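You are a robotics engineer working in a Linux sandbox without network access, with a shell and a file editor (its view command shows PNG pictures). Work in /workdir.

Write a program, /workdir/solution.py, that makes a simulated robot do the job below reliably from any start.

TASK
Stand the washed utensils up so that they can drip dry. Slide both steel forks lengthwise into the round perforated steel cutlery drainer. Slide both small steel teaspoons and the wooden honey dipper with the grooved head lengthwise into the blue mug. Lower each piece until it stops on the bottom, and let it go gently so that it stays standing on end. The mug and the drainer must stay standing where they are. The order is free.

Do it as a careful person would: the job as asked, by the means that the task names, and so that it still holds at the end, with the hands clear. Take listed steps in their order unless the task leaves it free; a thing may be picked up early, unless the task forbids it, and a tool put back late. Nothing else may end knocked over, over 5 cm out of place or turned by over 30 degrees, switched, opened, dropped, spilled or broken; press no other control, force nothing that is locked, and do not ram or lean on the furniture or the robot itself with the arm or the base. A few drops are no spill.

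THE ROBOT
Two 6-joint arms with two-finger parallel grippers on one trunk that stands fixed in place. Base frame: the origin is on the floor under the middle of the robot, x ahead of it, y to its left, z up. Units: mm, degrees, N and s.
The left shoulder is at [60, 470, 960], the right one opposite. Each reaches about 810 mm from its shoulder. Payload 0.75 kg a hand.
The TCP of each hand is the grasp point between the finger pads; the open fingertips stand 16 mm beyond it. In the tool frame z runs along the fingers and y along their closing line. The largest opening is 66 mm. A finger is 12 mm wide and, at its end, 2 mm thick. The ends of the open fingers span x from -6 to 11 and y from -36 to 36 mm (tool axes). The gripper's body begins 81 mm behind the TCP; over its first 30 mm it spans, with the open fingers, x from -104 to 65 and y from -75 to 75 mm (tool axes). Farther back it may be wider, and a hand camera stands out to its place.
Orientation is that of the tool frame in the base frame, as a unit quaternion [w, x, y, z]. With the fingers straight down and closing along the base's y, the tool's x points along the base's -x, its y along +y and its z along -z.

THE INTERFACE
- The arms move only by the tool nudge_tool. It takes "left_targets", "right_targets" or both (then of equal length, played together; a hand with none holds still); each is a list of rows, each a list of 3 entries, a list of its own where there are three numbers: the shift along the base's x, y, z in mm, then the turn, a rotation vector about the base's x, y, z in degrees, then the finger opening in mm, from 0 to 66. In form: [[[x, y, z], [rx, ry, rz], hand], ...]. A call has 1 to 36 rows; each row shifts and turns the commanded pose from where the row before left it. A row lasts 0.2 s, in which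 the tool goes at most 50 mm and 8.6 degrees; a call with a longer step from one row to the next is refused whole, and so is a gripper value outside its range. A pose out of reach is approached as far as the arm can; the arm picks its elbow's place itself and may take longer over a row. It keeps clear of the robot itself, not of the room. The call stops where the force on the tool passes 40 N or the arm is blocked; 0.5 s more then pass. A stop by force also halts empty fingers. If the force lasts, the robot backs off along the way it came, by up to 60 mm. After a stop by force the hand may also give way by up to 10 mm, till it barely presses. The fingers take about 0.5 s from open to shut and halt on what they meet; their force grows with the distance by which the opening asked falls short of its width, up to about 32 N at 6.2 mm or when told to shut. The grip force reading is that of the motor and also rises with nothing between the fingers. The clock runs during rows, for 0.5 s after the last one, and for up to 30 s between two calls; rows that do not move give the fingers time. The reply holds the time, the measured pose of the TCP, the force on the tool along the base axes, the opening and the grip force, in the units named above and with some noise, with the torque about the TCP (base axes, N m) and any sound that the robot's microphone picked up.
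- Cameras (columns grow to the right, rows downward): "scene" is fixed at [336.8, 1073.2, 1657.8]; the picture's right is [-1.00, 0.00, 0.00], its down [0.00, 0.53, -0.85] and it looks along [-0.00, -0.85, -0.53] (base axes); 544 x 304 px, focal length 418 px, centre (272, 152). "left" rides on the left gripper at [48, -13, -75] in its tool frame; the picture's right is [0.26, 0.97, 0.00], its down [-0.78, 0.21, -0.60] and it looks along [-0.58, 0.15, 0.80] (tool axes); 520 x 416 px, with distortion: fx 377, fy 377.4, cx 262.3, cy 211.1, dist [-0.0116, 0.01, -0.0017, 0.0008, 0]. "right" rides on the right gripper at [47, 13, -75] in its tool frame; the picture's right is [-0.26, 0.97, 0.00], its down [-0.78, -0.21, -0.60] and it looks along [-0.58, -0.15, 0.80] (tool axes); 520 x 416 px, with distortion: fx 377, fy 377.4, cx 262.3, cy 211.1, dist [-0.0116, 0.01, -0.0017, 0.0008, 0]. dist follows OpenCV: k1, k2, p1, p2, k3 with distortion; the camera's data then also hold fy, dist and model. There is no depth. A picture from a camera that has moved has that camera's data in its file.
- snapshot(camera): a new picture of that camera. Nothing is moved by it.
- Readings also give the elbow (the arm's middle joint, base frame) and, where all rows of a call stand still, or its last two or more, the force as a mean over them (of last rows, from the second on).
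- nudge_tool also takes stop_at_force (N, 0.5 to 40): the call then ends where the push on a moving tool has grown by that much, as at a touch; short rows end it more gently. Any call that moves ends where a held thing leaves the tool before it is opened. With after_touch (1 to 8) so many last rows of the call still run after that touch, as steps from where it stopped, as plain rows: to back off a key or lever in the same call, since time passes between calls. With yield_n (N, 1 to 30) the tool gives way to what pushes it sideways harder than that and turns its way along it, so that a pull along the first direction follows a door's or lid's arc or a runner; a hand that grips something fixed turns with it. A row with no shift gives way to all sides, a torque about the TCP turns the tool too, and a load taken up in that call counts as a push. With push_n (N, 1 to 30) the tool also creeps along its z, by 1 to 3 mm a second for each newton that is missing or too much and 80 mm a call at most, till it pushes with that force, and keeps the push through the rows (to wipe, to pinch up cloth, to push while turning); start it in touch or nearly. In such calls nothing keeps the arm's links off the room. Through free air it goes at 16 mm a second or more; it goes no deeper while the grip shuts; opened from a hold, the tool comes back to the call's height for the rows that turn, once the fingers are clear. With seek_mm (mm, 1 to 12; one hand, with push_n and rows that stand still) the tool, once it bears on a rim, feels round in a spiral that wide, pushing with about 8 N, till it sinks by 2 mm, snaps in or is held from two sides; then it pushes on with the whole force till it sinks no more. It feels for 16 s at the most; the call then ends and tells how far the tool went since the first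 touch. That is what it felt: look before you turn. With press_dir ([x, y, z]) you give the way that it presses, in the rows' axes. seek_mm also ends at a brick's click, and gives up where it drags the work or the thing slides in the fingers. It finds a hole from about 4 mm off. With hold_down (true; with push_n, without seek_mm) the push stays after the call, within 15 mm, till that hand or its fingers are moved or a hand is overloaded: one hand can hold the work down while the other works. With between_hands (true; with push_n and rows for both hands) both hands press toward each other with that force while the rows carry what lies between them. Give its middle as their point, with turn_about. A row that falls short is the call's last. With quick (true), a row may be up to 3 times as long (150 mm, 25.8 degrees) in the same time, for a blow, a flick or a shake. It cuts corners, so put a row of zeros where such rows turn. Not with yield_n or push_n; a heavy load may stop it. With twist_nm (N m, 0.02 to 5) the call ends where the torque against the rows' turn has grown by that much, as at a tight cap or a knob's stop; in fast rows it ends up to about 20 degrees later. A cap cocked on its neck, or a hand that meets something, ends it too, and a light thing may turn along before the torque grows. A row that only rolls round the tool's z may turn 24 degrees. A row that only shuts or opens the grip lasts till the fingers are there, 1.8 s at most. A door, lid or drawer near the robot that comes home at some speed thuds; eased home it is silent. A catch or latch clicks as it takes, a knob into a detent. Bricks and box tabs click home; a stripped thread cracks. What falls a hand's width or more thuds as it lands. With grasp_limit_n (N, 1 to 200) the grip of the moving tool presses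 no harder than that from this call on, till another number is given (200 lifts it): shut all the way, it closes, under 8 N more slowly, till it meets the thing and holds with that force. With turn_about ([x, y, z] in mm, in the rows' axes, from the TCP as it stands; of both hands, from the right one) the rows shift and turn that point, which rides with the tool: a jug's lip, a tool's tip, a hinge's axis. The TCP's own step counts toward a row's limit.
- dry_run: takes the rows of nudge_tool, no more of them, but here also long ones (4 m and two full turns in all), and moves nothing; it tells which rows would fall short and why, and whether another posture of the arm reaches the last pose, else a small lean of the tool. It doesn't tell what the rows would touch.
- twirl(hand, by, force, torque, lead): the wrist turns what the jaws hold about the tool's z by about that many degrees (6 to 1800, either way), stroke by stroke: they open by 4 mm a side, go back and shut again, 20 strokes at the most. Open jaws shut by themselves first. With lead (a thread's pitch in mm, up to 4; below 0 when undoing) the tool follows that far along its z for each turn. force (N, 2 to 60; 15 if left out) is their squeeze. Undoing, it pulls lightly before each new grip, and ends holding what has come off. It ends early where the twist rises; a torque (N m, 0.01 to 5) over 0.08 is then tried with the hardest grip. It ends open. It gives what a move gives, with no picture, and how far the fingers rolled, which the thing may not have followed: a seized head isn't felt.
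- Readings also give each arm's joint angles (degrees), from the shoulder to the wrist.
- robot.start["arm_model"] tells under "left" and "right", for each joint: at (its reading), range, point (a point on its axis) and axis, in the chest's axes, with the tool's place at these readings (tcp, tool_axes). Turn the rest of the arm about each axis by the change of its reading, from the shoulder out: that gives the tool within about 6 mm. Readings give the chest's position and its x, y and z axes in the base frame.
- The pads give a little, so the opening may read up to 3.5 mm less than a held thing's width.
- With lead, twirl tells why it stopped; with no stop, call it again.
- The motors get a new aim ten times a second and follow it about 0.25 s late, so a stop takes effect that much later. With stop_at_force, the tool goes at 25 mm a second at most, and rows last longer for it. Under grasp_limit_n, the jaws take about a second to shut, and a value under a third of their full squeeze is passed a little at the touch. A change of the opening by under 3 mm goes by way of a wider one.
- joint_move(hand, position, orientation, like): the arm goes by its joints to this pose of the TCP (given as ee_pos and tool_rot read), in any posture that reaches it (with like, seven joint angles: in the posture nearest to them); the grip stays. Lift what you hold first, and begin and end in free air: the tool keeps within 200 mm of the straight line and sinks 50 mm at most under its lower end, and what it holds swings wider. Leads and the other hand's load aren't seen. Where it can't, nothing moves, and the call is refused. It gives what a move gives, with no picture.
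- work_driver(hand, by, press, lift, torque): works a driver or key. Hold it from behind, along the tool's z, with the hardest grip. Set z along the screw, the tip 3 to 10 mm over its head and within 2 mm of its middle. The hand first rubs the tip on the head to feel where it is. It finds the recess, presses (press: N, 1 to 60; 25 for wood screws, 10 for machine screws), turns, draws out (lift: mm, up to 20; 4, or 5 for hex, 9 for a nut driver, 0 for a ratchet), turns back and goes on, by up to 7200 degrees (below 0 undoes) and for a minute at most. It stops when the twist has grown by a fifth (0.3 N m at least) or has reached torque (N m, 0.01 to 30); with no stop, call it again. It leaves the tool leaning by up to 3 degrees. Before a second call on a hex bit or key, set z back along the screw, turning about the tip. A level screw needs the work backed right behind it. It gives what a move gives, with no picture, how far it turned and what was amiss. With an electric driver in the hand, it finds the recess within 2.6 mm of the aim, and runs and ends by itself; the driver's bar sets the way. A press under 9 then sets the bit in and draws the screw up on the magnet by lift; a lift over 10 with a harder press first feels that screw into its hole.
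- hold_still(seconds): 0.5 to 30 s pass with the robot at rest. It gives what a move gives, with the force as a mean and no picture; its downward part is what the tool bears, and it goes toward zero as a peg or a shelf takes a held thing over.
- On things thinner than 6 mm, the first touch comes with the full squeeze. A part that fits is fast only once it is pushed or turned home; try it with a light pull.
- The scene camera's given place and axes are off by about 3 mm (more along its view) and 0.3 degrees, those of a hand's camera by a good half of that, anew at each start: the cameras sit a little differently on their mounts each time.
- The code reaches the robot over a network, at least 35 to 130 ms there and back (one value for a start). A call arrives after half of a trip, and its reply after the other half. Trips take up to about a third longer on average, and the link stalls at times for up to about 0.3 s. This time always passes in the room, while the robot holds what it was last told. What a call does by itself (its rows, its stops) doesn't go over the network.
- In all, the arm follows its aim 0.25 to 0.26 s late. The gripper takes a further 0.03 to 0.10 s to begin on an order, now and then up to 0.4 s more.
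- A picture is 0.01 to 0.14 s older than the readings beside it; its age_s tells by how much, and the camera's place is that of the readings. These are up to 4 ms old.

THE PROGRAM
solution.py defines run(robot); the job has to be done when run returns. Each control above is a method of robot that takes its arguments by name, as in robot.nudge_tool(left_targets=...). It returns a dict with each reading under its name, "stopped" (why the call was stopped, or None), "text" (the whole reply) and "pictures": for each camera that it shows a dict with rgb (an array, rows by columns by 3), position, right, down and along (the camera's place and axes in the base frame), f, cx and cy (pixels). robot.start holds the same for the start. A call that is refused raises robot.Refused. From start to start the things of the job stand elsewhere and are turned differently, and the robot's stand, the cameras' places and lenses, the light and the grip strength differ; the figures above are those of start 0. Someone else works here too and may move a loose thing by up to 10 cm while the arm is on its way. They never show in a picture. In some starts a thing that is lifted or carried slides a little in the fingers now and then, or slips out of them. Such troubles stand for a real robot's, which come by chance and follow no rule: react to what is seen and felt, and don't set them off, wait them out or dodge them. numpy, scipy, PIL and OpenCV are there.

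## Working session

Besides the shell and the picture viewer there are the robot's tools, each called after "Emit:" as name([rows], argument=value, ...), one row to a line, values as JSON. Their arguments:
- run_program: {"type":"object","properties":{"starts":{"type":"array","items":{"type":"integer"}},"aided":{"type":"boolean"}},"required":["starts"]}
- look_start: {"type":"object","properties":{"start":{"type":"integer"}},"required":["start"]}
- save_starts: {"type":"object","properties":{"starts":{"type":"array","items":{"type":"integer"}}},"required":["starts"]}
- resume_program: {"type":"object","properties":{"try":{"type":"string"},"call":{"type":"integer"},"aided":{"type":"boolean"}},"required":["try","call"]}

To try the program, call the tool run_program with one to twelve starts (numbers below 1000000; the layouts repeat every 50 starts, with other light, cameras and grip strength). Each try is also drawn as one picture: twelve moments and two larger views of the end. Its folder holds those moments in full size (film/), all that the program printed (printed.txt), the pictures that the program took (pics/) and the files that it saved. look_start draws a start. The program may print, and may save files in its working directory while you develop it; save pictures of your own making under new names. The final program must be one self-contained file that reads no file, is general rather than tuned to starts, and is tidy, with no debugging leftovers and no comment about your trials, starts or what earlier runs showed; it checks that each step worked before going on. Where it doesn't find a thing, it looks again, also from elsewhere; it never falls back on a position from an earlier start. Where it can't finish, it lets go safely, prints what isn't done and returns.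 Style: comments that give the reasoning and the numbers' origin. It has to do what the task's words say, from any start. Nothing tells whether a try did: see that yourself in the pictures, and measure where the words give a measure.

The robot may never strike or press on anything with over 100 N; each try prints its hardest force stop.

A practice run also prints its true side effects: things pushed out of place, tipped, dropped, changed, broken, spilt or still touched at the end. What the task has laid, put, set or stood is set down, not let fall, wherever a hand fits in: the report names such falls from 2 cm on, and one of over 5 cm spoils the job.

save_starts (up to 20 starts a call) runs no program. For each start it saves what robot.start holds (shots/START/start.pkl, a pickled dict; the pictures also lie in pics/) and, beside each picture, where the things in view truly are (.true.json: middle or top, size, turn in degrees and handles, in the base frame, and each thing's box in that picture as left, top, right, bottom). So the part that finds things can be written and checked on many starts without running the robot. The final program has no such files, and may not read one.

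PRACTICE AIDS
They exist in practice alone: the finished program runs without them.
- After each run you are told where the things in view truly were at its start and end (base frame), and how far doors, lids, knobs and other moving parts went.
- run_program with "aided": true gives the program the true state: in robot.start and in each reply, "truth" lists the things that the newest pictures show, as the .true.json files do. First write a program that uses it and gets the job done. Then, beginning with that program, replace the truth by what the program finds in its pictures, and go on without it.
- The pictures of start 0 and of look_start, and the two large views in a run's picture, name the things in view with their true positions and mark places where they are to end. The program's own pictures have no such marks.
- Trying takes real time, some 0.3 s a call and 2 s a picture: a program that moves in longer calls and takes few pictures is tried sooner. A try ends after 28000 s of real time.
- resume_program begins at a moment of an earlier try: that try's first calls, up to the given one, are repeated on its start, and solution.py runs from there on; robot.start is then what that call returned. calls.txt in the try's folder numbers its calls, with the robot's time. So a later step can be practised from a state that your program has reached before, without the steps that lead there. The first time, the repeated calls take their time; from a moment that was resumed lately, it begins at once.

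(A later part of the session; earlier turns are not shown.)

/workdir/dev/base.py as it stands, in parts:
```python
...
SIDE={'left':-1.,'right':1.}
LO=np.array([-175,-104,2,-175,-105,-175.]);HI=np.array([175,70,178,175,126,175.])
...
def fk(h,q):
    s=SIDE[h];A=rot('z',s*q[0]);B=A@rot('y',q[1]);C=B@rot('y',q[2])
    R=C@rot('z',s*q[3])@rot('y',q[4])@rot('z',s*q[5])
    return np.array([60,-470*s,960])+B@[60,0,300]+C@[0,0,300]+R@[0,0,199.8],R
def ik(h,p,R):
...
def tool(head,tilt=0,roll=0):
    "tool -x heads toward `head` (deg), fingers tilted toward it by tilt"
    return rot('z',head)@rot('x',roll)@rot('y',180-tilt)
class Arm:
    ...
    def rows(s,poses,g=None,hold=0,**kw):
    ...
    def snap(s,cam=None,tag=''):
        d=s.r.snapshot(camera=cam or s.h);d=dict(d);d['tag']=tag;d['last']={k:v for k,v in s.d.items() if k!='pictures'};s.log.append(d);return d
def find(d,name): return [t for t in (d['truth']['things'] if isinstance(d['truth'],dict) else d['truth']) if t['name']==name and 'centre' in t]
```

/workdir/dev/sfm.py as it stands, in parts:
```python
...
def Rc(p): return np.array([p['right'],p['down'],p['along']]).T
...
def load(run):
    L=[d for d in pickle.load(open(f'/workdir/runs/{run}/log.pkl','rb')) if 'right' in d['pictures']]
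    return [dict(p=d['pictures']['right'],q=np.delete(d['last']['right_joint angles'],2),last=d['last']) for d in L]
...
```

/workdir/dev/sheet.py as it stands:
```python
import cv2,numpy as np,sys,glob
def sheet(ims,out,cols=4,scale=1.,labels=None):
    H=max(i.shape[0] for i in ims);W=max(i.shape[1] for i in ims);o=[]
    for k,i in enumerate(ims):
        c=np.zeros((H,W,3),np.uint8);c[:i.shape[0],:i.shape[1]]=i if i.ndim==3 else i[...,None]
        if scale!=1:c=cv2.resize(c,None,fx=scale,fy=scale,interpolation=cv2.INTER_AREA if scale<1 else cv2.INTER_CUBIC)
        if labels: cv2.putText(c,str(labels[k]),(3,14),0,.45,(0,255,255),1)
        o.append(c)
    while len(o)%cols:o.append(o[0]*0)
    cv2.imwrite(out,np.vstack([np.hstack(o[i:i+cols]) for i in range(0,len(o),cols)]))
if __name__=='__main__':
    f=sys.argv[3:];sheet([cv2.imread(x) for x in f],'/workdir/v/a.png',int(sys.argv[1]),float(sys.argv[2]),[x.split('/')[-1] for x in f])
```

Emit:
run_program(starts=[0], aided=true)

```text
start 0: the program ran to its end; ended at 138 s after 141 calls; force stops 0; side effects: none; picture: runs/007_start0/film.png
truly, at the start (base frame, mm): fork middle [345.0, -230.0, 911.0], turned -90.0 degrees; fork middle [402.0, -210.0, 911.0], turned 83.0 degrees; teaspoon middle [312.0, 252.0, 907.0], turned 90.0 degrees; mug top [334.0, 21.0, 907.0], turned -85.0 degrees; small spoon middle [409.0, 284.0, 902.0], turned 0.0 degrees; honey dipper middle [469.0, -178.0, 909.0], turned 0.0 degrees; mug middle [336.0, 3.0, 947.0], turned -85.0 degrees; black plate middle [519.0, 71.0, 1168.0], turned -80.0 degrees; drinking glass middle [555.0, -3.0, 1034.0], turned -89.0 degrees; drinking glass middle [591.0, 163.0, 1034.0], turned -10.0 degrees; deep bowl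 middle [620.0, 88.0, 1158.0], turned -77.0 degrees; drinking glass middle [623.0, 9.0, 1034.0], turned -69.0 degrees; cutlery drainer middle [610.0, -129.0, 967.0], turned -72.0 degrees; bamboo dish rack middle [651.0, 94.0, 1021.0], turned -80.0 degrees; drinking glass middle [692.0, 22.0, 1034.0], turned -51.0 degrees; dish cloth middle [617.0, -264.0, 910.0], its own corners [[516.0, -220.0, 903.0], [524.0, -317.0, 912.0], [714.0, -280.0, 919.0], [712.0, -234.0, 903.0]], 39% lying open
truly, at the end (base frame, mm): fork middle [345.0, -230.0, 911.0], turned -90.0 degrees; fork middle [402.0, -210.0, 911.0], turned 83.0 degrees; teaspoon middle [312.0, 252.0, 907.0], turned 90.0 degrees; mug top [334.0, 21.0, 907.0], turned -85.0 degrees; small spoon middle [409.0, 284.0, 902.0], turned 0.0 degrees; honey dipper middle [469.0, -178.0, 909.0], turned 0.0 degrees; mug middle [336.0, 3.0, 947.0], turned -85.0 degrees; black plate middle [519.0, 71.0, 1168.0], turned -80.0 degrees; cutlery drainer middle [610.0, -129.0, 967.0], turned -72.0 degrees; nylon fork middle [700.0, -114.0, 998.0], turned -21.0 degrees; dish cloth middle [617.0, -264.0, 910.0], its own corners [[516.0, -220.0, 903.0], [524.0, -317.0, 912.0], [714.0, -280.0, 919.0], [712.0, -234.0, 903.0]], 39% lying open; drinking glass middle [555.0, -3.0, 1034.0], turned -89.0 degrees; deep nylon spoon middle [737.0, -98.0, 1021.0], turned -61.0 degrees; sponge middle [755.0, -214.0, 962.0]; drinking glass middle [623.0, 9.0, 1034.0], turned -69.0 degrees; washing-up liquid bottle middle [806.0, -220.0, 1015.0], turned -30.0 degrees
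truly, parts that move: tap spout turns from -15 (shut) to 50 (open) degrees: 0 at the start, 0 to 0 on the way, 0 at the end
0.3  1.1] [12.7 -9.1  1.1]
after wait [ 0.6  0.8 -0.4 -1.2  0.5  1.2] [10.7 -7.8 -1.5]
l [ 44.7  -3.6 106.   72.8  34.6  97. ] [ 0.4  0.6 -1.  -4.5 -0.6  4.8] [ 6.  -4.3  1.9]
l [ 45.7  -4.6 107.   73.8  33.6  98. ] [ 0.2  1.3 -1.3 -5.  -0.5  4.5] [ 13.4 -10.3   3.4]
l [ 46.7  -5.6 108.   74.8  32.6  99. ] [-0.   1.3 -1.1 -4.2 -0.1  4.2] [ 11.9 -10.7   2.2]
l [ 47.7  -6.6 109.   75.8  31.6 100. ] [ 0.1  1.3 -1.1 -4.3 -0.2  4.4] [ 12.4 -10.3   3.2]
l [ 48.7  -7.6 110.   76.8  30.6 101. ] [ 0.2  1.2 -1.2 -4.6 -0.2  4.2] [ 11.8 -10.6   2.6]
l [ 47.7  -6.6 109.   75.8  31.6 100. ] [ 0.7  0.2 -0.1 -4.2 -1.   4.7] [-5.5  2.4 -4.6]
l [ 46.7  -5.6 108.   74.8  32.6  99. ] [ 0.7 -0.8 -0.  -4.  -1.1  4.6] [-9.8  8.3 -4.4]
l [ 45.7  -4.6 107.   73.8  33.6  98. ] [ 0.6 -0.8 -0.1 -3.9 -0.8  4.6] [-10.3   8.8  -4.6]
l [ 44.7  -3.6 106.   72.8  34.6  97. ] [ 0.6 -0.8 -0.  -3.5 -0.8  4.2] [-10.1   9.   -4.1]
l [ 43.7  -2.6 105.   71.8  35.6  96. ] [ 0.6 -0.9 -0.1 -4.  -0.7  4.5] [-11.5   8.7  -5.3]
l [ 42.7  -1.6 104.   70.8  36.6  95. ] [ 0.6 -0.9 -0.1 -3.7 -0.7  4.4] [-11.1   8.2  -5.5]
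l [ 41.7  -0.6 103.   69.8  37.6  94. ] [ 0.6 -0.8 -0.  -3.2 -0.7  4.1] [-9.7  7.9 -3.9]
l [ 40.7   0.4 102.   68.8  38.6  93. ] [ 0.6 -0.9  0.1 -2.9 -0.9  3.6] [-11.8   8.4  -4.6]
l [ 41.7  -0.6 103.   69.8  37.6  94. ] [ 0.3  0.2 -0.9 -3.7 -0.5  3.7] [ 7.5 -3.9  5.1]
l [ 42.7  -1.6 104.   70.8  36.6  95. ] [ 0.2  1.2 -0.9 -3.7 -0.3  3.6] [ 13.3 -10.6   3.5]
l [ 43.7  -2.6 105.   71.8  35.6  96. ] [ 0.2  1.3 -1.2 -4.2 -0.2  4.1] [14.4 -9.4  2.2]
l [ 44.7  -3.6 106.   72.8  34.6  97. ] [ 0.2  1.2 -1.1 -4.4 -0.2  4.3] [ 14.  -10.4   2.8]
l [ 45.7  -4.6 107.   73.8  33.6  98. ] [ 0.2  1.2 -1.2 -4.6 -0.2  4.5] [ 12.9 -10.3   2.5]
l [ 43.6  -2.1 103.4  72.4  33.6  96.9] [ 0.6 -0.8 -0.1 -3.8 -0.5  4.4] [-9.3 10.1 -4.5]
l [ 41.7  -5.1 106.4  71.9  37.   97.9] [ 0.8  1.2 -1.1 -3.5 -1.3  3.7] [ 10.7 -11.9   1.8]
l [ 47.6  -2.3 106.6  71.1  36.9  95. ] [ 0.1 -0.9 -0.9 -3.4 -0.6  4.2] [ 0.3 -0.7  4.7]
l [ 41.3  -1.  106.3  75.   34.9  97.9] [ 0.8 -0.8 -0.4 -4.7 -0.5  4.3] [-7.9  7.  -1.1]
l [ 41.   -5.3 107.   73.3  31.9 100.7] [ 0.6  1.3 -1.1 -4.5 -0.3  4.6] [10.9 -8.9  0.3]
l [ 42.   -3.5 104.1  74.5  32.8  94.1] [ 0.1 -0.6 -0.1 -3.8 -0.9  4.1] [-9.   8.  -4.8]
l [ 41.1  -5.4 104.3  73.1  34.2 100.7] [ 0.7  1.2 -0.4 -4.5 -0.8  4.5] [ 1.1 -4.8 -7.9]
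l [ 48.4  -1.9 107.   75.5  38.1  93.2] [ 0.  -0.9 -1.  -3.6 -0.8  4.1] [ 0.6 -0.7  6.2]
after wait [ 0.2 -0.8 -0.9 -3.5 -0.8  4.1] [-0.2  0.8  3.5]
```

```bash
cd /workdir; head -81 runs/007_start0/printed.txt | tr -s ' ' | sed -n '1,27p;55,81p'
```

```text
r [ 32.6 -1.7 104.2 8.8 72.3 120.3] [ 0.5 0.9 -0.5 -1.2 0.9 0.6] [13.2 8.6 1.8]
r [ 33.6 -2.7 105.2 9.8 71.3 121.3] [ 0. 1.2 -0.8 -1.1 1.3 0.3] [14. 8.7 3.5]
r [ 34.6 -3.7 106.2 10.8 70.3 122.3] [ 0.2 0.9 -0.5 -1.4 0.9 0.6] [14.2 7.7 3. ]
r [ 35.6 -4.7 107.2 11.8 69.3 123.3] [ 0.3 1. -0.7 -1.6 1. 1. ] [13.4 7.5 3.4]
r [ 36.6 -5.7 108.2 12.8 68.3 124.3] [ 0.4 1. -0.8 -1.8 1.1 1.2] [13.1 8. 3.6]
r [ 35.6 -4.7 107.2 11.8 69.3 123.3] [ 0.5 -0. 0.2 -0.8 0.5 1.3] [-4.1 -1.3 -6.1]
r [ 34.6 -3.7 106.2 10.8 70.3 122.3] [ 0.5 -0.8 0.2 -0.9 0.7 0.9] [-11.5 -6.8 -5.8]
r [ 33.6 -2.7 105.2 9.8 71.3 121.3] [ 0.5 -0.9 0.3 -0.9 0.5 1.4] [-11.9 -7.2 -4.6]
r [ 32.6 -1.7 104.2 8.8 72.3 120.3] [ 0.5 -0.8 0.3 -0.8 0.6 1.1] [-11.4 -6.2 -6.4]
r [ 31.6 -0.7 103.2 7.8 73.3 119.3] [ 0.4 -0.7 0.2 -0.7 0.5 0.8] [-12.2 -6.5 -5.7]
r [ 30.6 0.3 102.2 6.8 74.3 118.3] [ 0.5 -0.8 0.4 -0.7 0.4 0.8] [-11.8 -6.2 -5.6]
r [ 29.6 1.3 101.2 5.8 75.3 117.3] [ 0.4 -0.9 0.5 -0.8 0.2 0.9] [-12.6 -7.1 -5.2]
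r [ 28.6 2.3 100.2 4.8 76.3 116.3] [ 0.5 -1. 0.5 -0.8 0.2 1.1] [-11.3 -6.4 -5.3]
r [ 29.6 1.3 101.2 5.8 75.3 117.3] [ 0.2 -0. -0.4 -1.2 0.8 0.5] [8.8 4.2 5.5]
r [ 30.6 0.3 102.2 6.8 74.3 118.3] [ 0.1 1. -0.6 -1.1 1. 0.6] [13.7 7.1 2.6]
r [ 31.6 -0.7 103.2 7.8 73.3 119.3] [ 0.2 1. -0.5 -1.1 0.9 0.7] [13.2 8.2 3.2]
r [ 32.6 -1.7 104.2 8.8 72.3 120.3] [ 0.3 1.3 -0.8 -1.4 1.1 0.8] [13.4 8. 3.6]
r [ 33.6 -2.7 105.2 9.8 71.3 121.3] [ 0.1 1.3 -1. -1.2 1.3 0.4] [13.8 8.5 2.8]
r [ 32.7 0.9 102.2 12.4 70.8 119.7] [ 0.7 -1. 0.3 -1.5 0.9 1.3] [-11.8 -6.1 -3.8]
r [ 35.2 -2.2 104.4 5.1 74.3 120.6] [ 0.2 1.2 -0.8 -0.6 0.8 0.6] [12.1 9.2 1.9]
r [ 31.2 -0.1 103.1 8.5 69.4 119.5] [ 0.7 -0.9 0.6 -1.5 0.8 1.2] [-8. -4.6 -2. ]
r [ 30.2 -3. 105.6 7.1 72.2 124.1] [ 0.7 1. -0.6 -1.2 0.3 0.9] [12.1 8.5 1.7]
r [ 36.3 -0.4 104.4 7.1 69.6 124. ] [ 0.3 -0.9 0.4 -1.3 1.2 1.1] [-9.8 -8.3 -3.4]
r [ 32.7 -3.8 104.8 11. 73.2 123.6] [ 0.8 1. -0. -1.5 0.7 1.2] [ 2.5 2.4 -7.7]
r [ 28.9 -1.5 103.9 5.3 73.4 123.1] [ 0.7 -0.7 0.2 -0.9 0.8 1.4] [-13. -6. -5.1]
r [ 33.3 -3. 106.1 8.9 72.4 122.3] [ 0.2 0.7 -0.9 -1.4 1.2 1.1] [9.4 5.5 3.8]
after wait [ 0.3 0.7 -0.8 -1.3 1.2 1.1] [8. 4.4 2.3]
r [ 9.4 -2.4 100.9 69.1 40.9 100.5] [ 0.3 -0.6 -0.2 -3.8 -0.4 3.7] [-12.6 -2.9 -5.1]
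r [ 10.4 -3.4 101.9 70.1 39.9 101.5] [ 0.1 0.4 -1. -3.7 -0.2 3.3] [ 9.7 -0.7 4.7]
r [ 11.4 -4.4 102.9 71.1 38.9 102.5] [ 0.1 1.3 -1.2 -3.9 -0.1 3.4] [15.3 1.7 4.4]
r [ 12.4 -5.4 103.9 72.1 37.9 103.5] [ 0.1 1.4 -1.3 -4. 0.1 3.7] [17.3 1.5 2.9]
r [ 13.4 -6.4 104.9 73.1 36.9 104.5] [ 0.2 1.3 -1.3 -4.1 -0.1 3.6] [16.2 2.7 4. ]
r [ 12.4 -5.4 103.9 72.1 37.9 103.5] [ 0.6 0.3 -0.3 -4. -0.8 4.7] [-4.2 0. -7.1]
r [ 11.4 -4.4 102.9 71.1 38.9 102.5] [ 0.5 -0.5 -0.3 -3.6 -0.8 4.2] [-13.6 -1.4 -5.7]
r [ 10.4 -3.4 101.9 70.1 39.9 101.5] [ 0.4 -0.5 -0.2 -3.1 -0.7 3.4] [-13.8 -0.7 -6.5]
r [ 9.4 -2.4 100.9 69.1 40.9 100.5] [ 0.4 -0.5 -0.3 -3.2 -0.4 3.9] [-13.5 0. -6.3]
r [ 8.4 -1.4 99.9 68.1 41.9 99.5] [ 0.5 -0.8 0.3 -2.5 -0.9 3. ] [-14.2 0. -6.1]
r [ 7.4 -0.4 98.9 67.1 42.9 98.5] [ 0.4 -0.6 -0.2 -3.3 -0.5 3.8] [-14.5 0.6 -5.7]
r [ 6.4 0.6 97.9 66.1 43.9 97.5] [ 0.3 -0.6 -0.1 -2.6 -0.5 3.1] [-14.3 -0.2 -7.1]
r [ 5.4 1.6 96.9 65.1 44.9 96.5] [ 0.4 -0.7 0. -2.6 -0.6 3. ] [-14.2 0. -5.3]
r [ 6.4 0.6 97.9 66.1 43.9 97.5] [ 0.1 0.4 -1. -3.4 -0.2 3.1] [11.5 -0.2 4.7]
r [ 7.4 -0.4 98.9 67.1 42.9 98.5] [-0. 1.4 -0.9 -3. -0.2 2.4] [17.4 0.9 4.4]
r [ 8.4 -1.4 99.9 68.1 41.9 99.5] [-0. 1.4 -1.2 -3.4 0. 2.9] [16.4 1. 3.6]
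r [ 9.4 -2.4 100.9 69.1 40.9 100.5] [-0. 1.5 -1.1 -3. 0.1 2.6] [16.8 1. 3.5]
r [ 10.4 -3.4 101.9 70.1 39.9 101.5] [ 0.1 1.3 -1. -3.5 -0.3 3.2] [16.2 1.8 3. ]
r [ 6.2 -1.7 100.2 70.9 42.1 99.9] [ 0.4 -0.4 0. -3.4 -0.5 3.4] [-12.1 0. -5.1]
r [ 12.3 -1.7 102.6 67.8 41.2 98.1] [ 0.2 -0.4 -0.9 -2.6 -0.4 3.2] [ 2.9 -1.2 5.6]
r [ 13.4 -3.9 99.5 65.7 39. 102.6] [ 0.1 1.4 -0. -3.3 -0.1 3.5] [ 4.2 0.1 -4.5]
r [ 11. -4.5 100.2 68.4 42.2 100.1] [ 0.5 1.4 -0.7 -3.6 -0.7 3.9] [ 9.1 4.4 -1.8]
r [ 10.1 -0.5 102.1 68. 40.5 99.4] [ 0.4 -0.6 -0.9 -3. -0.2 3.3] [ 1.6 -0.1 6.2]
r [ 6.3 -4.1 99.7 67.6 39.4 101.1] [ 0.4 1.6 -0.3 -3.1 -0.1 3.3] [ 1.5 0.8 -7.2]
r [ 13.2 -0.9 102.5 71.2 41.7 103.8] [ 0. -0.6 -1. -3.4 -0.6 3.4] [-0.8 -0.4 4.5]
r [10.9 -2.4 98.5 69. 38.6 97.6] [ 0.4 1.1 0.1 -2.6 -0.2 3.1] [-2.6 0.2 -6.8]
after wait [ 0.3 1.1 -0.2 -2.7 -0.2 3.1] [-0.4 -1. -5.9]
```

```bash
cd /workdir
cat > dev/arm2.py <<'E'
BAND=np.array([.2,.95,.55,.3,.3,.3])
CAMP={'right':np.array([47,13,-75.]),'left':np.array([47,-13,-75.])}
CAMA={'right':np.array([-.577,-.153,.802]),'left':np.array([-.577,.153,.802])}
class Arm2(Arm):
    def __init__(s,robot,h,log,off):
        super().__init__(robot,h,log);s.off=np.array(off,float);s.lag=np.zeros(6);s.cR=tool(0,0);s.bias=ik(h,s.cp,s.cR)-ik(h,s.p,s.R);s.hist=[]
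    def qt(s): return ik(s.h,s.p,s.R)+s.off
    def true(s): return fk(s.h,s.qt())
    def follow(s,Q,g=None,learn=True,q0=None,**kw):
        last=s.qt() if q0 is None else q0;P=[];a=(s.cp,s.cR)
        for q in Q:
            s.lag=np.clip(s.lag+(q-last)*BAND/.1,-BAND,BAND);last=q
            b=fk(s.h,q-s.off+s.lag+s.bias);rv=Rot.from_matrix(b[1]@a[1].T).as_rotvec()
            n=int(max(np.linalg.norm(b[0]-a[0])/49,np.degrees(np.linalg.norm(rv))/8.5))+1
            P+=[(a[0]+(b[0]-a[0])*k/n,Rot.from_rotvec(rv*k/n).as_matrix()@a[1]) for k in range(1,n+1)];a=b
        d=s.rows(P,g,**kw);s.want=last
        if d['stopped']: print('STOP',d['stopped'])
        if learn:
            s.bias=ik(s.h,s.cp,s.cR)-ik(s.h,s.p,s.R)-s.lag;s.hist.append((s.h,ik(s.h,s.cp,s.cR),ik(s.h,s.p,s.R),s.lag.copy()))
        return d
    def move(s,p,R,g=None,step=30,tol=1.5,learn=True,say='',**kw):
        p=np.array(p,float);b=ik(s.h,p,R);assert b is not None and (b>LO).all() and (b<HI).all(),b
        for it in range(3):
            a=s.qt() if learn else s.want;p0=fk(s.h,a)[0];n=int(max(np.linalg.norm(p-p0)/step,abs(b-a).max()/7))+1
            s.follow([ik(s.h,p0+(p-p0)*k/n,fk(s.h,a+(b-a)*k/n)[1]) for k in range(1,n+1)],g,learn,q0=a,**kw)
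            tp,tR=s.true();e=tp-p
            if say: print(say,s.h[0],p,'err',e,Rot.from_matrix(tR@R.T).as_rotvec(degrees=True),'F',s.F,'gap',s.gap)
            if np.linalg.norm(e)<tol or not learn: break
    def grip(s,g):
        d=s.rows([],g,hold=3);print('grip',g,s.gap,d[s.h+'_gripper_force'],s.true()[0])
    def look(s,aim,R,dist,**kw): s.move(np.array(aim)-R@CAMA[s.h]*dist-R@CAMP[s.h],R,tol=9,**kw)
E
cat > dev/e4.py <<'E'
def run(robot):
    log=[];L=Arm2(robot,'left',log,[0]*6);R=Arm2(robot,'right',log,[1.0,0,.24,-2.57,-1.87,1.])
    try:
        L.move([250,350,1150],tool(0,0))
        R.move([330,-250,1100],tool(-90,0),say='a')
        for tilt in (0,25):
            Rt=tool(-90,tilt);tip=np.array([345,-132.5-20,900.]);at=lambda z:tip+[0,0,z]-Rt[:,2]*16
            R.move(at(50),Rt,g=36,say='hover');R.snap()
            R.move(at(14),Rt,step=10,say='low');R.snap()
            for z in (11,8,5,2,-1,-4,-7): R.move(at(z),Rt,learn=False,say='down')
            R.snap();R.grip(0);R.snap()
            R.move(at(40),Rt,step=10,say='up',learn=False);print(find(R.snap(),'fork'))
            R.move([380,-250,1130],tool(-110,-90+tilt),say='hang');print(find(R.snap(),'fork'));R.snap('scene')
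            R.move(at(40),Rt,say='back');print(find(R.snap(),'fork'))
            R.move(at(0),Rt,step=8,say='put',learn=False);R.grip(36);R.move(at(40),Rt,step=10,say='up',learn=False)
    finally:
        pickle.dump(log,open('log.pkl','wb'));pickle.dump(L.hist+R.hist,open('hist.pkl','wb'))
E
(cat dev/base.py; echo VERB=False; cat dev/arm2.py dev/e4.py) > solution.py
```

```text
(no output)
```

Emit:
run_program(starts=[100], aided=true)

```text
start 100: the program ran to its end; ended at 63 s after 61 calls; force stops 0; side effects: none; picture: runs/008_start100/film.png
truly, at the start (base frame, mm): fork middle [345.0, -230.0, 911.0], turned -90.0 degrees; cutlery drainer top [610.0, -128.0, 903.0], turned -90.0 degrees; fork middle [402.0, -210.0, 911.0], turned 83.0 degrees; teaspoon middle [312.0, 252.0, 907.0], turned 90.0 degrees; small spoon middle [409.0, 284.0, 902.0], turned 0.0 degrees; honey dipper middle [469.0, -178.0, 909.0], turned 0.0 degrees; mug middle [336.0, 3.0, 947.0], turned -85.0 degrees; black plate middle [519.0, 71.0, 1168.0], turned -80.0 degrees; drinking glass middle [555.0, -3.0, 1034.0], turned -89.0 degrees; drinking glass middle [591.0, 163.0, 1034.0], turned -10.0 degrees; cutlery drainer middle [610.0, -129.0, 967.0], turned -72.0 degrees; deep bowl middle [620.0, 88.0, 1158.0], turned -77.0 degrees; drinking glass middle [623.0, 9.0, 1034.0], turned -69.0 degrees; bamboo dish rack middle [651.0, 94.0, 1021.0], turned -80.0 degrees; dish cloth middle [617.0, -264.0, 910.0], its own corners [[516.0, -220.0, 903.0], [524.0, -318.0, 912.0], [714.0, -280.0, 919.0], [712.0, -234.0, 903.0]], 39% lying open; nylon fork middle [700.0, -114.0, 998.0], turned -21.0 degrees
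truly, at the end (base frame, mm): fork middle [337.0, -230.0, 911.0], turned -91.0 degrees; fork middle [402.0, -210.0, 911.0], turned 83.0 degrees; teaspoon middle [312.0, 252.0, 907.0], turned 90.0 degrees; small spoon middle [409.0, 284.0, 902.0], turned 0.0 degrees; honey dipper middle [469.0, -178.0, 909.0], turned 0.0 degrees; mug middle [336.0, 3.0, 947.0], turned -85.0 degrees; cutlery drainer middle [610.0, -129.0, 967.0], turned -72.0 degrees; drinking glass middle [555.0, -3.0, 1034.0], turned -89.0 degrees; dish cloth middle [617.0, -264.0, 910.0], its own corners [[516.0, -220.0, 903.0], [524.0, -318.0, 912.0], [714.0, -280.0, 919.0], [712.0, -234.0, 903.0]], 39% lying open; drinking glass middle [623.0, 9.0, 1034.0], turned -69.0 degrees; black plate middle [519.0, 71.0, 1168.0], turned -80.0 degrees; utensil pot middle [709.0, -88.0, 963.0], turned -90.0 degrees; bamboo dish rack middle [651.0, 94.0, 1021.0], turned -80.0 degrees; drinking glass middle [591.0, 163.0, 1034.0], turned -10.0 degrees; deep bowl middle [620.0, 88.0, 1158.0], turned -77.0 degrees
 0.6 -0.7] [ 0.1 -0.  -0.3] F [2.1 3.1 6.3] gap 35.6
down r [ 345.  -145.7  919.5] err [-0.4  0.1 -0.9] [ 0.1  0.  -0.1] F [2.2 3.5 6. ] gap 35.6
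down r [ 345.  -145.7  916.5] err [-0.3 -0.1  1.8] [ 0.1  0.  -0.1] F [ 8.2 13.2 16.6] gap 35.6
down r [ 345.  -145.7  913.5] err [-0.3 -0.1  4.8] [ 0.5 -0.1  0. ] F [ 7.9 14.2 19.5] gap 35.6
down r [ 345.  -145.7  910.5] err [-0.2 -0.   7.8] [ 0.6 -0.3  0.1] F [ 7.2 11.9 22.7] gap 35.9
down r [ 345.  -145.7  907.5] err [-0.1 -0.  10.9] [ 0.7 -0.3  0.1] F [ 5.5 10.3 25.3] gap 36.1
grip 0 10.7 32.5 [ 341.4 -144.8  918.3]
up r [ 345.  -145.7  954.5] err [ 1.  -0.2 -4.3] [-0.5 -0.   0.2] F [ 0.7 -1.5 -9.5] gap 10.4
[{'name': 'fork', 'centre': [341.0, -231.0, 924.0], 'size': [195.0, 25.0, 22.0], 'yaw': -90.0, 'tilt': 12, 'foot_top_z': [892.0, 955.0], 'handles': [[342.0, -203.0, 926.0]]}, {'name': 'fork', 'centre': [402.0, -210.0, 911.0], 'size': [195.0, 25.0, 22.0], 'yaw': 83.0, 'tilt': 0, 'foot_top_z': [900.0, 922.0], 'handles': [[399.0, -237.0, 907.0]]}]
hang r [ 380. -250. 1130.] err [ 3.3 -3.9  3.9] [-0.8  0.3 -1.6] F [13.4  2.5  4.2] gap 10.4
hang r [ 380. -250. 1130.] err [ 0.2 -0.6 -2.4] [ 0.2  0.  -0.2] F [ 0.2 -0.1  5.3] gap 10.4
hang r [ 380. -250. 1130.] err [-0.4  0.6  1.4] [-0.1  0.3  0.5] F [-10.3  -2.   -7.1] gap 10.4
[{'name': 'fork', 'centre': [378.0, -237.0, 1045.0], 'size': [195.0, 25.0, 22.0], 'yaw': 75.0, 'tilt': 93, 'foot_top_z': [947.0, 1143.0], 'handles': [[379.0, -235.0, 1073.0]]}, {'name': 'fork', 'centre': [402.0, -210.0, 911.0], 'size': [195.0, 25.0, 22.0], 'yaw': 83.0, 'tilt': 0, 'foot_top_z': [900.0, 922.0], 'handles': [[399.0, -237.0, 907.0]]}]
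back r [ 345.  -145.7  954.5] err [-8.3  1.9 -6.7] [0.1 2.7 1.9] F [-11.8 -17.3  -3.7] gap 10.4
back r [ 345.  -145.7  954.5] err [ 1.7  0.6 -0. ] [-0.2  0.1  0.2] F [-3.5 -3.8 -8.2] gap 10.4
back r [ 345.  -145.7  954.5] err [-0.3 -1.5 -4.3] [-0.3  0.4 -0.3] F [14.9 19.1  1.4] gap 10.4
[{'name': 'fork', 'centre': [339.0, -231.0, 924.0], 'size': [195.0, 25.0, 22.0], 'yaw': -91.0, 'tilt': 12, 'foot_top_z': [892.0, 955.0], 'handles': [[340.0, -204.0, 926.0]]}, {'name': 'fork', 'centre': [402.0, -210.0, 911.0], 'size': [195.0, 25.0, 22.0], 'yaw': 83.0, 'tilt': 0, 'foot_top_z': [900.0, 922.0], 'handles': [[399.0, -237.0, 907.0]]}]
put r [ 345.  -145.7  914.5] err [-3.1 -0.2  4.2] [0.4 0.2 0.2] F [3.  3.1 9.1] gap 10.4
grip 36 35.4 0.1 [ 341.8 -146.1  918.2]
up r [ 345.  -145.7  954.5] err [-1.9 -0.8  1.3] [ 0.1 -0.   0.5] F [-0.7 -0.6 -8.4] gap 35.6
```

```bash
cd /workdir; cat runs/008*/printed.txt | tr -s ' ' | cut -c1-175 | head -26;python3 dev/sheet.py 4 0.9 $(ls runs/008*/pics/*.png | grep -v 000_)
```

```text
a r [ 330. -250. 1100.] err [ 0.1 -0.7 -2.4] [-0.6 0.3 -0.2] F [13. 10.2 8.7] gap 66.0
a r [ 330. -250. 1100.] err [-0. 0.3 -1.1] [0.1 0.1 0.1] F [ 0. 0.8 -6.7] gap 66.0
hover r [ 345. -152.5 966. ] err [-1. 0.2 1. ] [-0.2 -0.3 -0.1] F [ -9.7 -11.8 -2.6] gap 35.9
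low r [ 345. -152.5 930. ] err [-0.3 -0.9 0.4] [-0.1 -0.2 0.2] F [1.1 1.7 6. ] gap 35.9
down r [ 345. -152.5 927. ] err [ 0.3 -1.1 -1.2] [ 0. 0.5 -0.2] F [-2.6 -1.8 3.7] gap 35.9
down r [ 345. -152.5 924. ] err [ 1. -1. -0.8] [ 0.2 0.4 -0.2] F [1.3 0.5 5.6] gap 35.9
down r [ 345. -152.5 921. ] err [ 1.3 -0.8 -0.6] [ 0.2 0.4 -0.2] F [1.5 2. 6.1] gap 35.9
down r [ 345. -152.5 918. ] err [ 1. -1.1 -0.4] [ 0.2 0.4 -0.3] F [1.8 3.1 6.9] gap 35.9
down r [ 345. -152.5 915. ] err [ 1.2 -1.4 0.9] [ 0.3 0.3 -0.2] F [ 6.4 7. 15.6] gap 35.6
down r [ 345. -152.5 912. ] err [ 1.2 -1.4 3.8] [ 0.3 0.2 -0.3] F [ 5.9 4.6 17.6] gap 35.4
down r [ 345. -152.5 909. ] err [ 1.5 -1.5 6.9] [ 0.6 -0. -0.3] F [ 6.9 6. 21.3] gap 36.4
grip 0 10.7 32.9 [ 345.8 -153.8 915.9]
up r [ 345. -152.5 956. ] err [-0.8 -3.1 -0.5] [ 0. 0.6 -0.2] F [-0.1 -0.6 -9.9] gap 10.7
[{'name': 'fork', 'centre': [340.0, -232.0, 952.0], 'size': [195.0, 25.0, 22.0], 'yaw': -90.0, 'tilt': 0, 'foot_top_z': [940.0, 963.0], 'handles': [[340.0, -204.0, 948.0]]}, {
hang r [ 380. -250. 1130.] err [ 3.6 -5.1 1.6] [-0.9 0.3 -1.7] F [13.6 -1.2 0.3] gap 10.7
hang r [ 380. -250. 1130.] err [ 0.5 -1.1 -0.7] [ 0.2 0.3 -0.5] F [0.5 1. 6.2] gap 10.7
[{'name': 'fork', 'centre': [378.0, -245.0, 1052.0], 'size': [195.0, 25.0, 22.0], 'yaw': -95.0, 'tilt': 90, 'foot_top_z': [954.0, 1150.0], 'handles': [[379.0, -241.0, 1079.0]]
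back r [ 345. -152.5 956. ] err [-9.8 0.3 -6.4] [-1.3 2.6 1.7] F [1.5 2. 5.9] gap 10.7
back r [ 345. -152.5 956. ] err [ 0.9 -1.7 -5.7] [-0.9 0.2 -0. ] F [12.4 14.3 1.2] gap 10.7
back r [ 345. -152.5 956. ] err [ 0.9 -0.1 1. ] [ 0.4 -0.3 -0.2] F [ 6.6 6.1 -3.9] gap 10.7
[{'name': 'fork', 'centre': [342.0, -229.0, 952.0], 'size': [195.0, 25.0, 22.0], 'yaw': -90.0, 'tilt': 0, 'foot_top_z': [941.0, 963.0], 'handles': [[342.0, -201.0, 948.0]]}, {
put r [ 345. -152.5 916. ] err [-1.3 -1. 2.1] [ 0.2 0.1 -0.1] F [1.7 1.7 5.1] gap 10.7
grip 36 35.6 0.1 [ 343. -153.6 916.3]
up r [ 345. -152.5 956. ] err [-0.8 1.4 2.6] [ 0.1 0.1 -0.1] F [ 0.6 0.5 -8.2] gap 35.6
hover r [ 345. -145.7 964.5] err [-1.7 0.3 2.8] [0.5 0.1 0.6] F [-11.7 -15.3 -3.5] gap 35.6
hover r [ 345. -145.7 964.5] err [ 1.2 0.3 -0.3] [-0.3 0.1 -0.1] F [-12.9 -17.4 -4.7] gap 35.6
```

View /workdir/v/a.png

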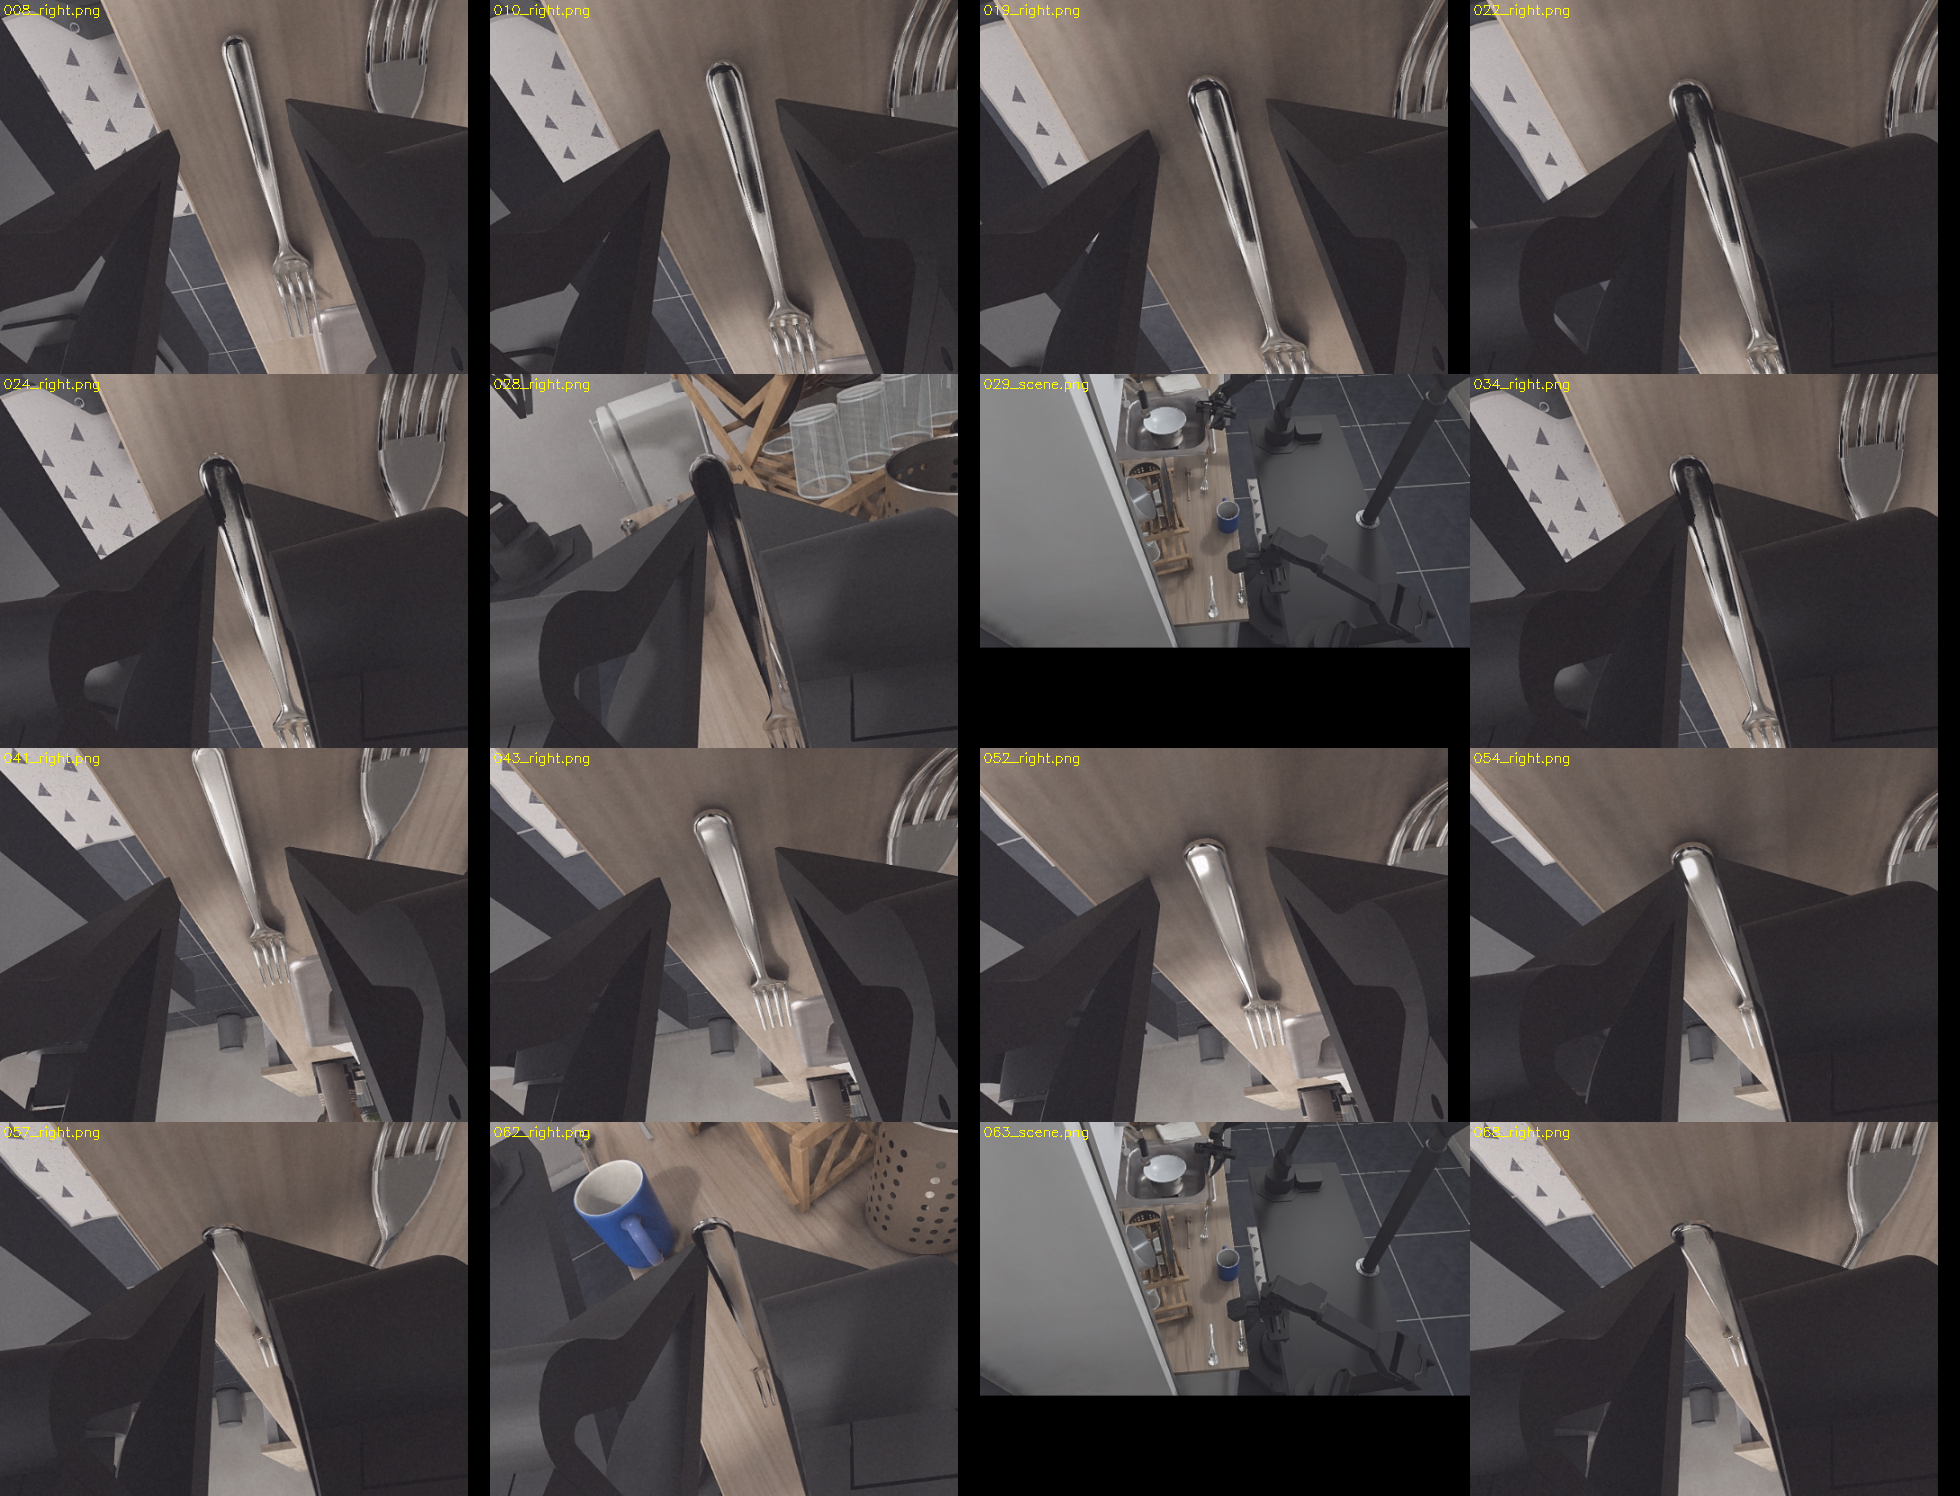

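```bash
cd /workdir
cat > dev/e5.py <<'E'
SUR={'right':[([290,-250,1130],0,-12,0),([300,-310,1120],50,-8,0),([330,-330,1100],90,-12,0),([350,-260,1150],-45,-15,0),([370,-250,1180],-90,-25,8),([480,-320,1180],-120,-40,5),([520,-290,1230],-130,-55,5),([410,-240,1210],-115,-60,10),([320,-110,1200],-105,-50,15)],
 'left':[([270,230,1130],0,-12,0),([270,260,1120],-50,-10,0),([300,280,1100],-90,-15,0),([290,220,1150],45,-15,0),([300,220,1180],90,-25,-18),([300,150,1180],105,-40,-18),([300,50,1200],105,-50,-15),([280,170,1210],135,-60,-15),([290,40,1210],110,-65,-15)]}
def run(robot):
    log=[];L=Arm2(robot,'left',log,[0]*6);R=Arm2(robot,'right',log,[0]*6)
    try:
        L.move([250,350,1150],tool(0,0),tol=99)
        for A in (R,L):
            for p,h,t,r in SUR[A.h]:
                A.move(p,tool(h,t,r),tol=99,hold=1,step=40);A.snap()
            A.move([300,-350*SIDE[A.h],1150],tool(-100*SIDE[A.h],-30),tol=99)
        L.snap('scene')
    finally:
        pickle.dump(log,open('log.pkl','wb'));pickle.dump(L.hist+R.hist,open('hist.pkl','wb'))
E
(cat dev/base.py; echo VERB=False; cat dev/arm2.py dev/e5.py) > solution.py; python3 - <<'E'
from solution import *
for h in SUR:
  for p,hd,t,r in SUR[h]:
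    R=tool(hd,t,r);c=p+R@CAMP[h];a=R@CAMA[h];pts=np.array([p+R@v for v in [[0,36,16],[0,-36,16],[-110,0,-110],[65,0,-90],[0,75,-90],[0,-75,-90],[0,0,-220]]])
    print(h[0],ik(h,np.array(p),R),(c+a*(900-c[2])/a[2])[:2],pts.max(0)[:2])
import sys;sys.path.insert(0,'dev')
from sheet import sheet
from sfm import K,Rc
L=pickle.load(open('runs/008_start100/log.pkl','rb'));L2=pickle.load(open('runs/005_start0/log.pkl','rb'));ims=[]
for d,h in [(L[1],'right'),(L[4],'right'),(L2[5],'right'),(L2[-1],'left')]:
    p=d['pictures'][h];l=d['last'];Rt=Rot.from_quat(l[h+'_tool_rot'],scalar_first=True).as_matrix();g=l[h+'_finger_gap']/2
    im=np.uint8(255*(p['rgb'][...,::-1]/255.)**.6).copy()
    for s in(-1,1):
      for part in ([[6,0,16],[-6,0,16],[6,2,16],[-6,2,16],[-28,0,-50],[28,0,-50],[28,25,-50],[-28,25,-50]],[[24,3,-55],[24,40,-55],[-20,3,-55],[-20,40,-55]]):
        P=np.array(part,float);P[:,1]=s*(P[:,1]+g);q=(P@Rt.T+l[h+'_ee_pos']-p['position'])@Rc(p);u=q[:,:2]/q[:,2:]*377+[p['cx'],p['cy']]
        cv2.polylines(im,[cv2.convexHull(np.int32(u))],True,(0,255,0))
    ims.append(im)
sheet(ims,'v/a.png',4,.9)
E
```

```text
r [ 39.   -0.7  78.2   8.1 111.6  41.4] [ 397.3 -290. ] [ 420.5 -175. ]
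r [ 35.1  -7.6  87.5  -2.2 107.8 -15.4] [ 408.8 -242. ] [ 379.9 -214.8]
r [ 33.9  -6.3  90.4 -10.2 102.4 -57.7] [ 364.9 -235.9] [ 405.  -199.5]
r [ 28.    4.5  68.4  15.4 111.   78. ] [ 391.2 -361.2] [ 445.3 -223.4]
r [ 25.5  -5.5  77.1  19.1  90.2 116.8] [ 364.5 -308.2] [ 432.9 -229.1]
r [  7.5  -0.8  77.   29.   75.6 125.5] [ 470.8 -297.3] [ 517.1 -293.7]
r [ 10.    0.9  72.6  33.6  62.  133.6] [ 570.2 -190.9] [ 556.5 -257.4]
r [ 17.1 -15.7  97.4  45.2  55.4 114.8] [ 467.1 -121.5] [ 449.2 -213. ]
r [ 49.5 -12.1  90.9  13.3  51.1 144. ] [367.7 -50.4] [359.3 -89.8]
l [ 43.7  -1.   78.6   8.8 110.9  46.2] [377.3 270. ] [400.5 305. ]
l [ 45.5  -4.5  84.3  -0.8 110.1  -4.7] [372. 199.] [351.9 297.1]
l [ 45.2  -3.4  87.7 -10.9 106.2 -46.9] [334.1 198.3] [375.  319.5]
l [ 38.7  -1.4  75.6  15.6 106.9  88.1] [331.2 321.2] [385.3 315.3]
l [ 42.  -18.6  91.4   7.5  77.7 128.3] [343.7 278.8] [346.1 366.2]
l [ 52.3 -17.   95.3   2.   58.6 150.3] [347.  146.8] [339.4 298.6]
l [ 59.1  -5.   83.5   3.8  50.  156. ] [347.7  -9.6] [339.3 203.3]
l [  67.9  -27.2  107.2  -37.    49.4 -154.6] [393.8  96.9] [315.9 284.6]
l [ 61.1 -10.1  95.2   3.8  29.1 159.4] [ 371.5 -106.1] [329.3 219.1]
```

View /workdir/v/a.png

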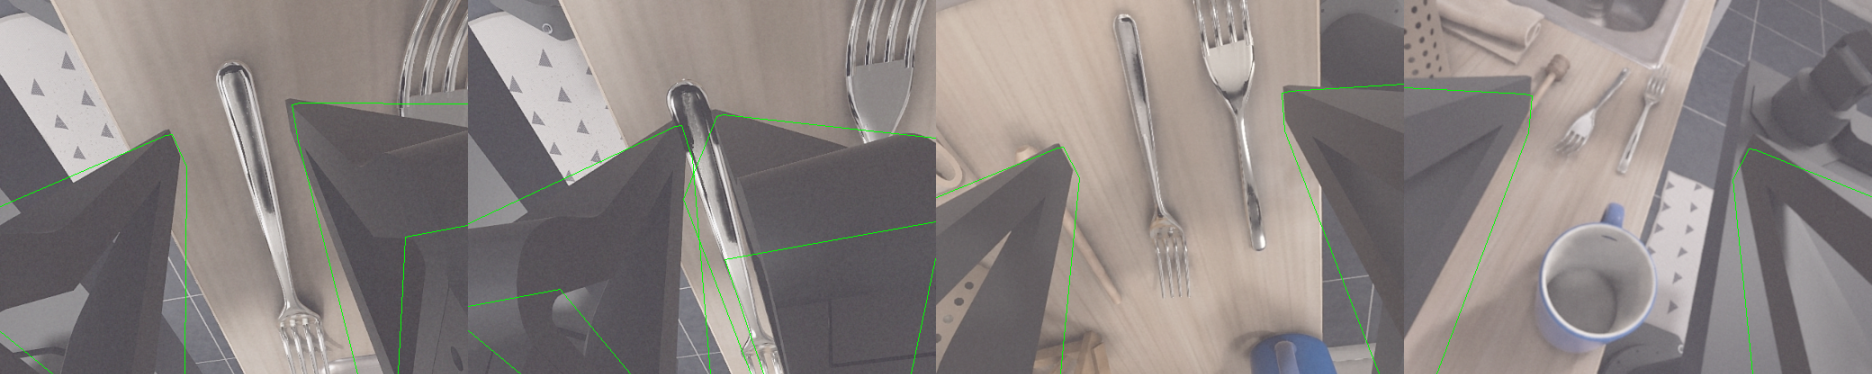

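```bash
cd /workdir; sed -i 's/(\[280,170,1210\],135,-60,-15),(\[290,40,1210\],110,-65,-15)/([300,60,1220],100,-45,-35),([300,0,1220],100,-60,-20)/' dev/e5.py
(cat dev/base.py; echo VERB=False; cat dev/arm2.py dev/e5.py) > solution.py; python3 - <<'E'
from solution import *
for p,hd,t,r in SUR['left'][-2:]:
    h='left';R=tool(hd,t,r);c=p+R@CAMP[h];a=R@CAMA[h];print(ik(h,np.array(p),R),(c+a*(900-c[2])/a[2])[:2])
E
```

```text
[ 64.5  -6.8  83.2 -15.1  50.9 153.4] [462.7  36.2]
[ 60.   -0.5  80.2  12.4  39.2 143.4] [ 381.3 -126.1]
```

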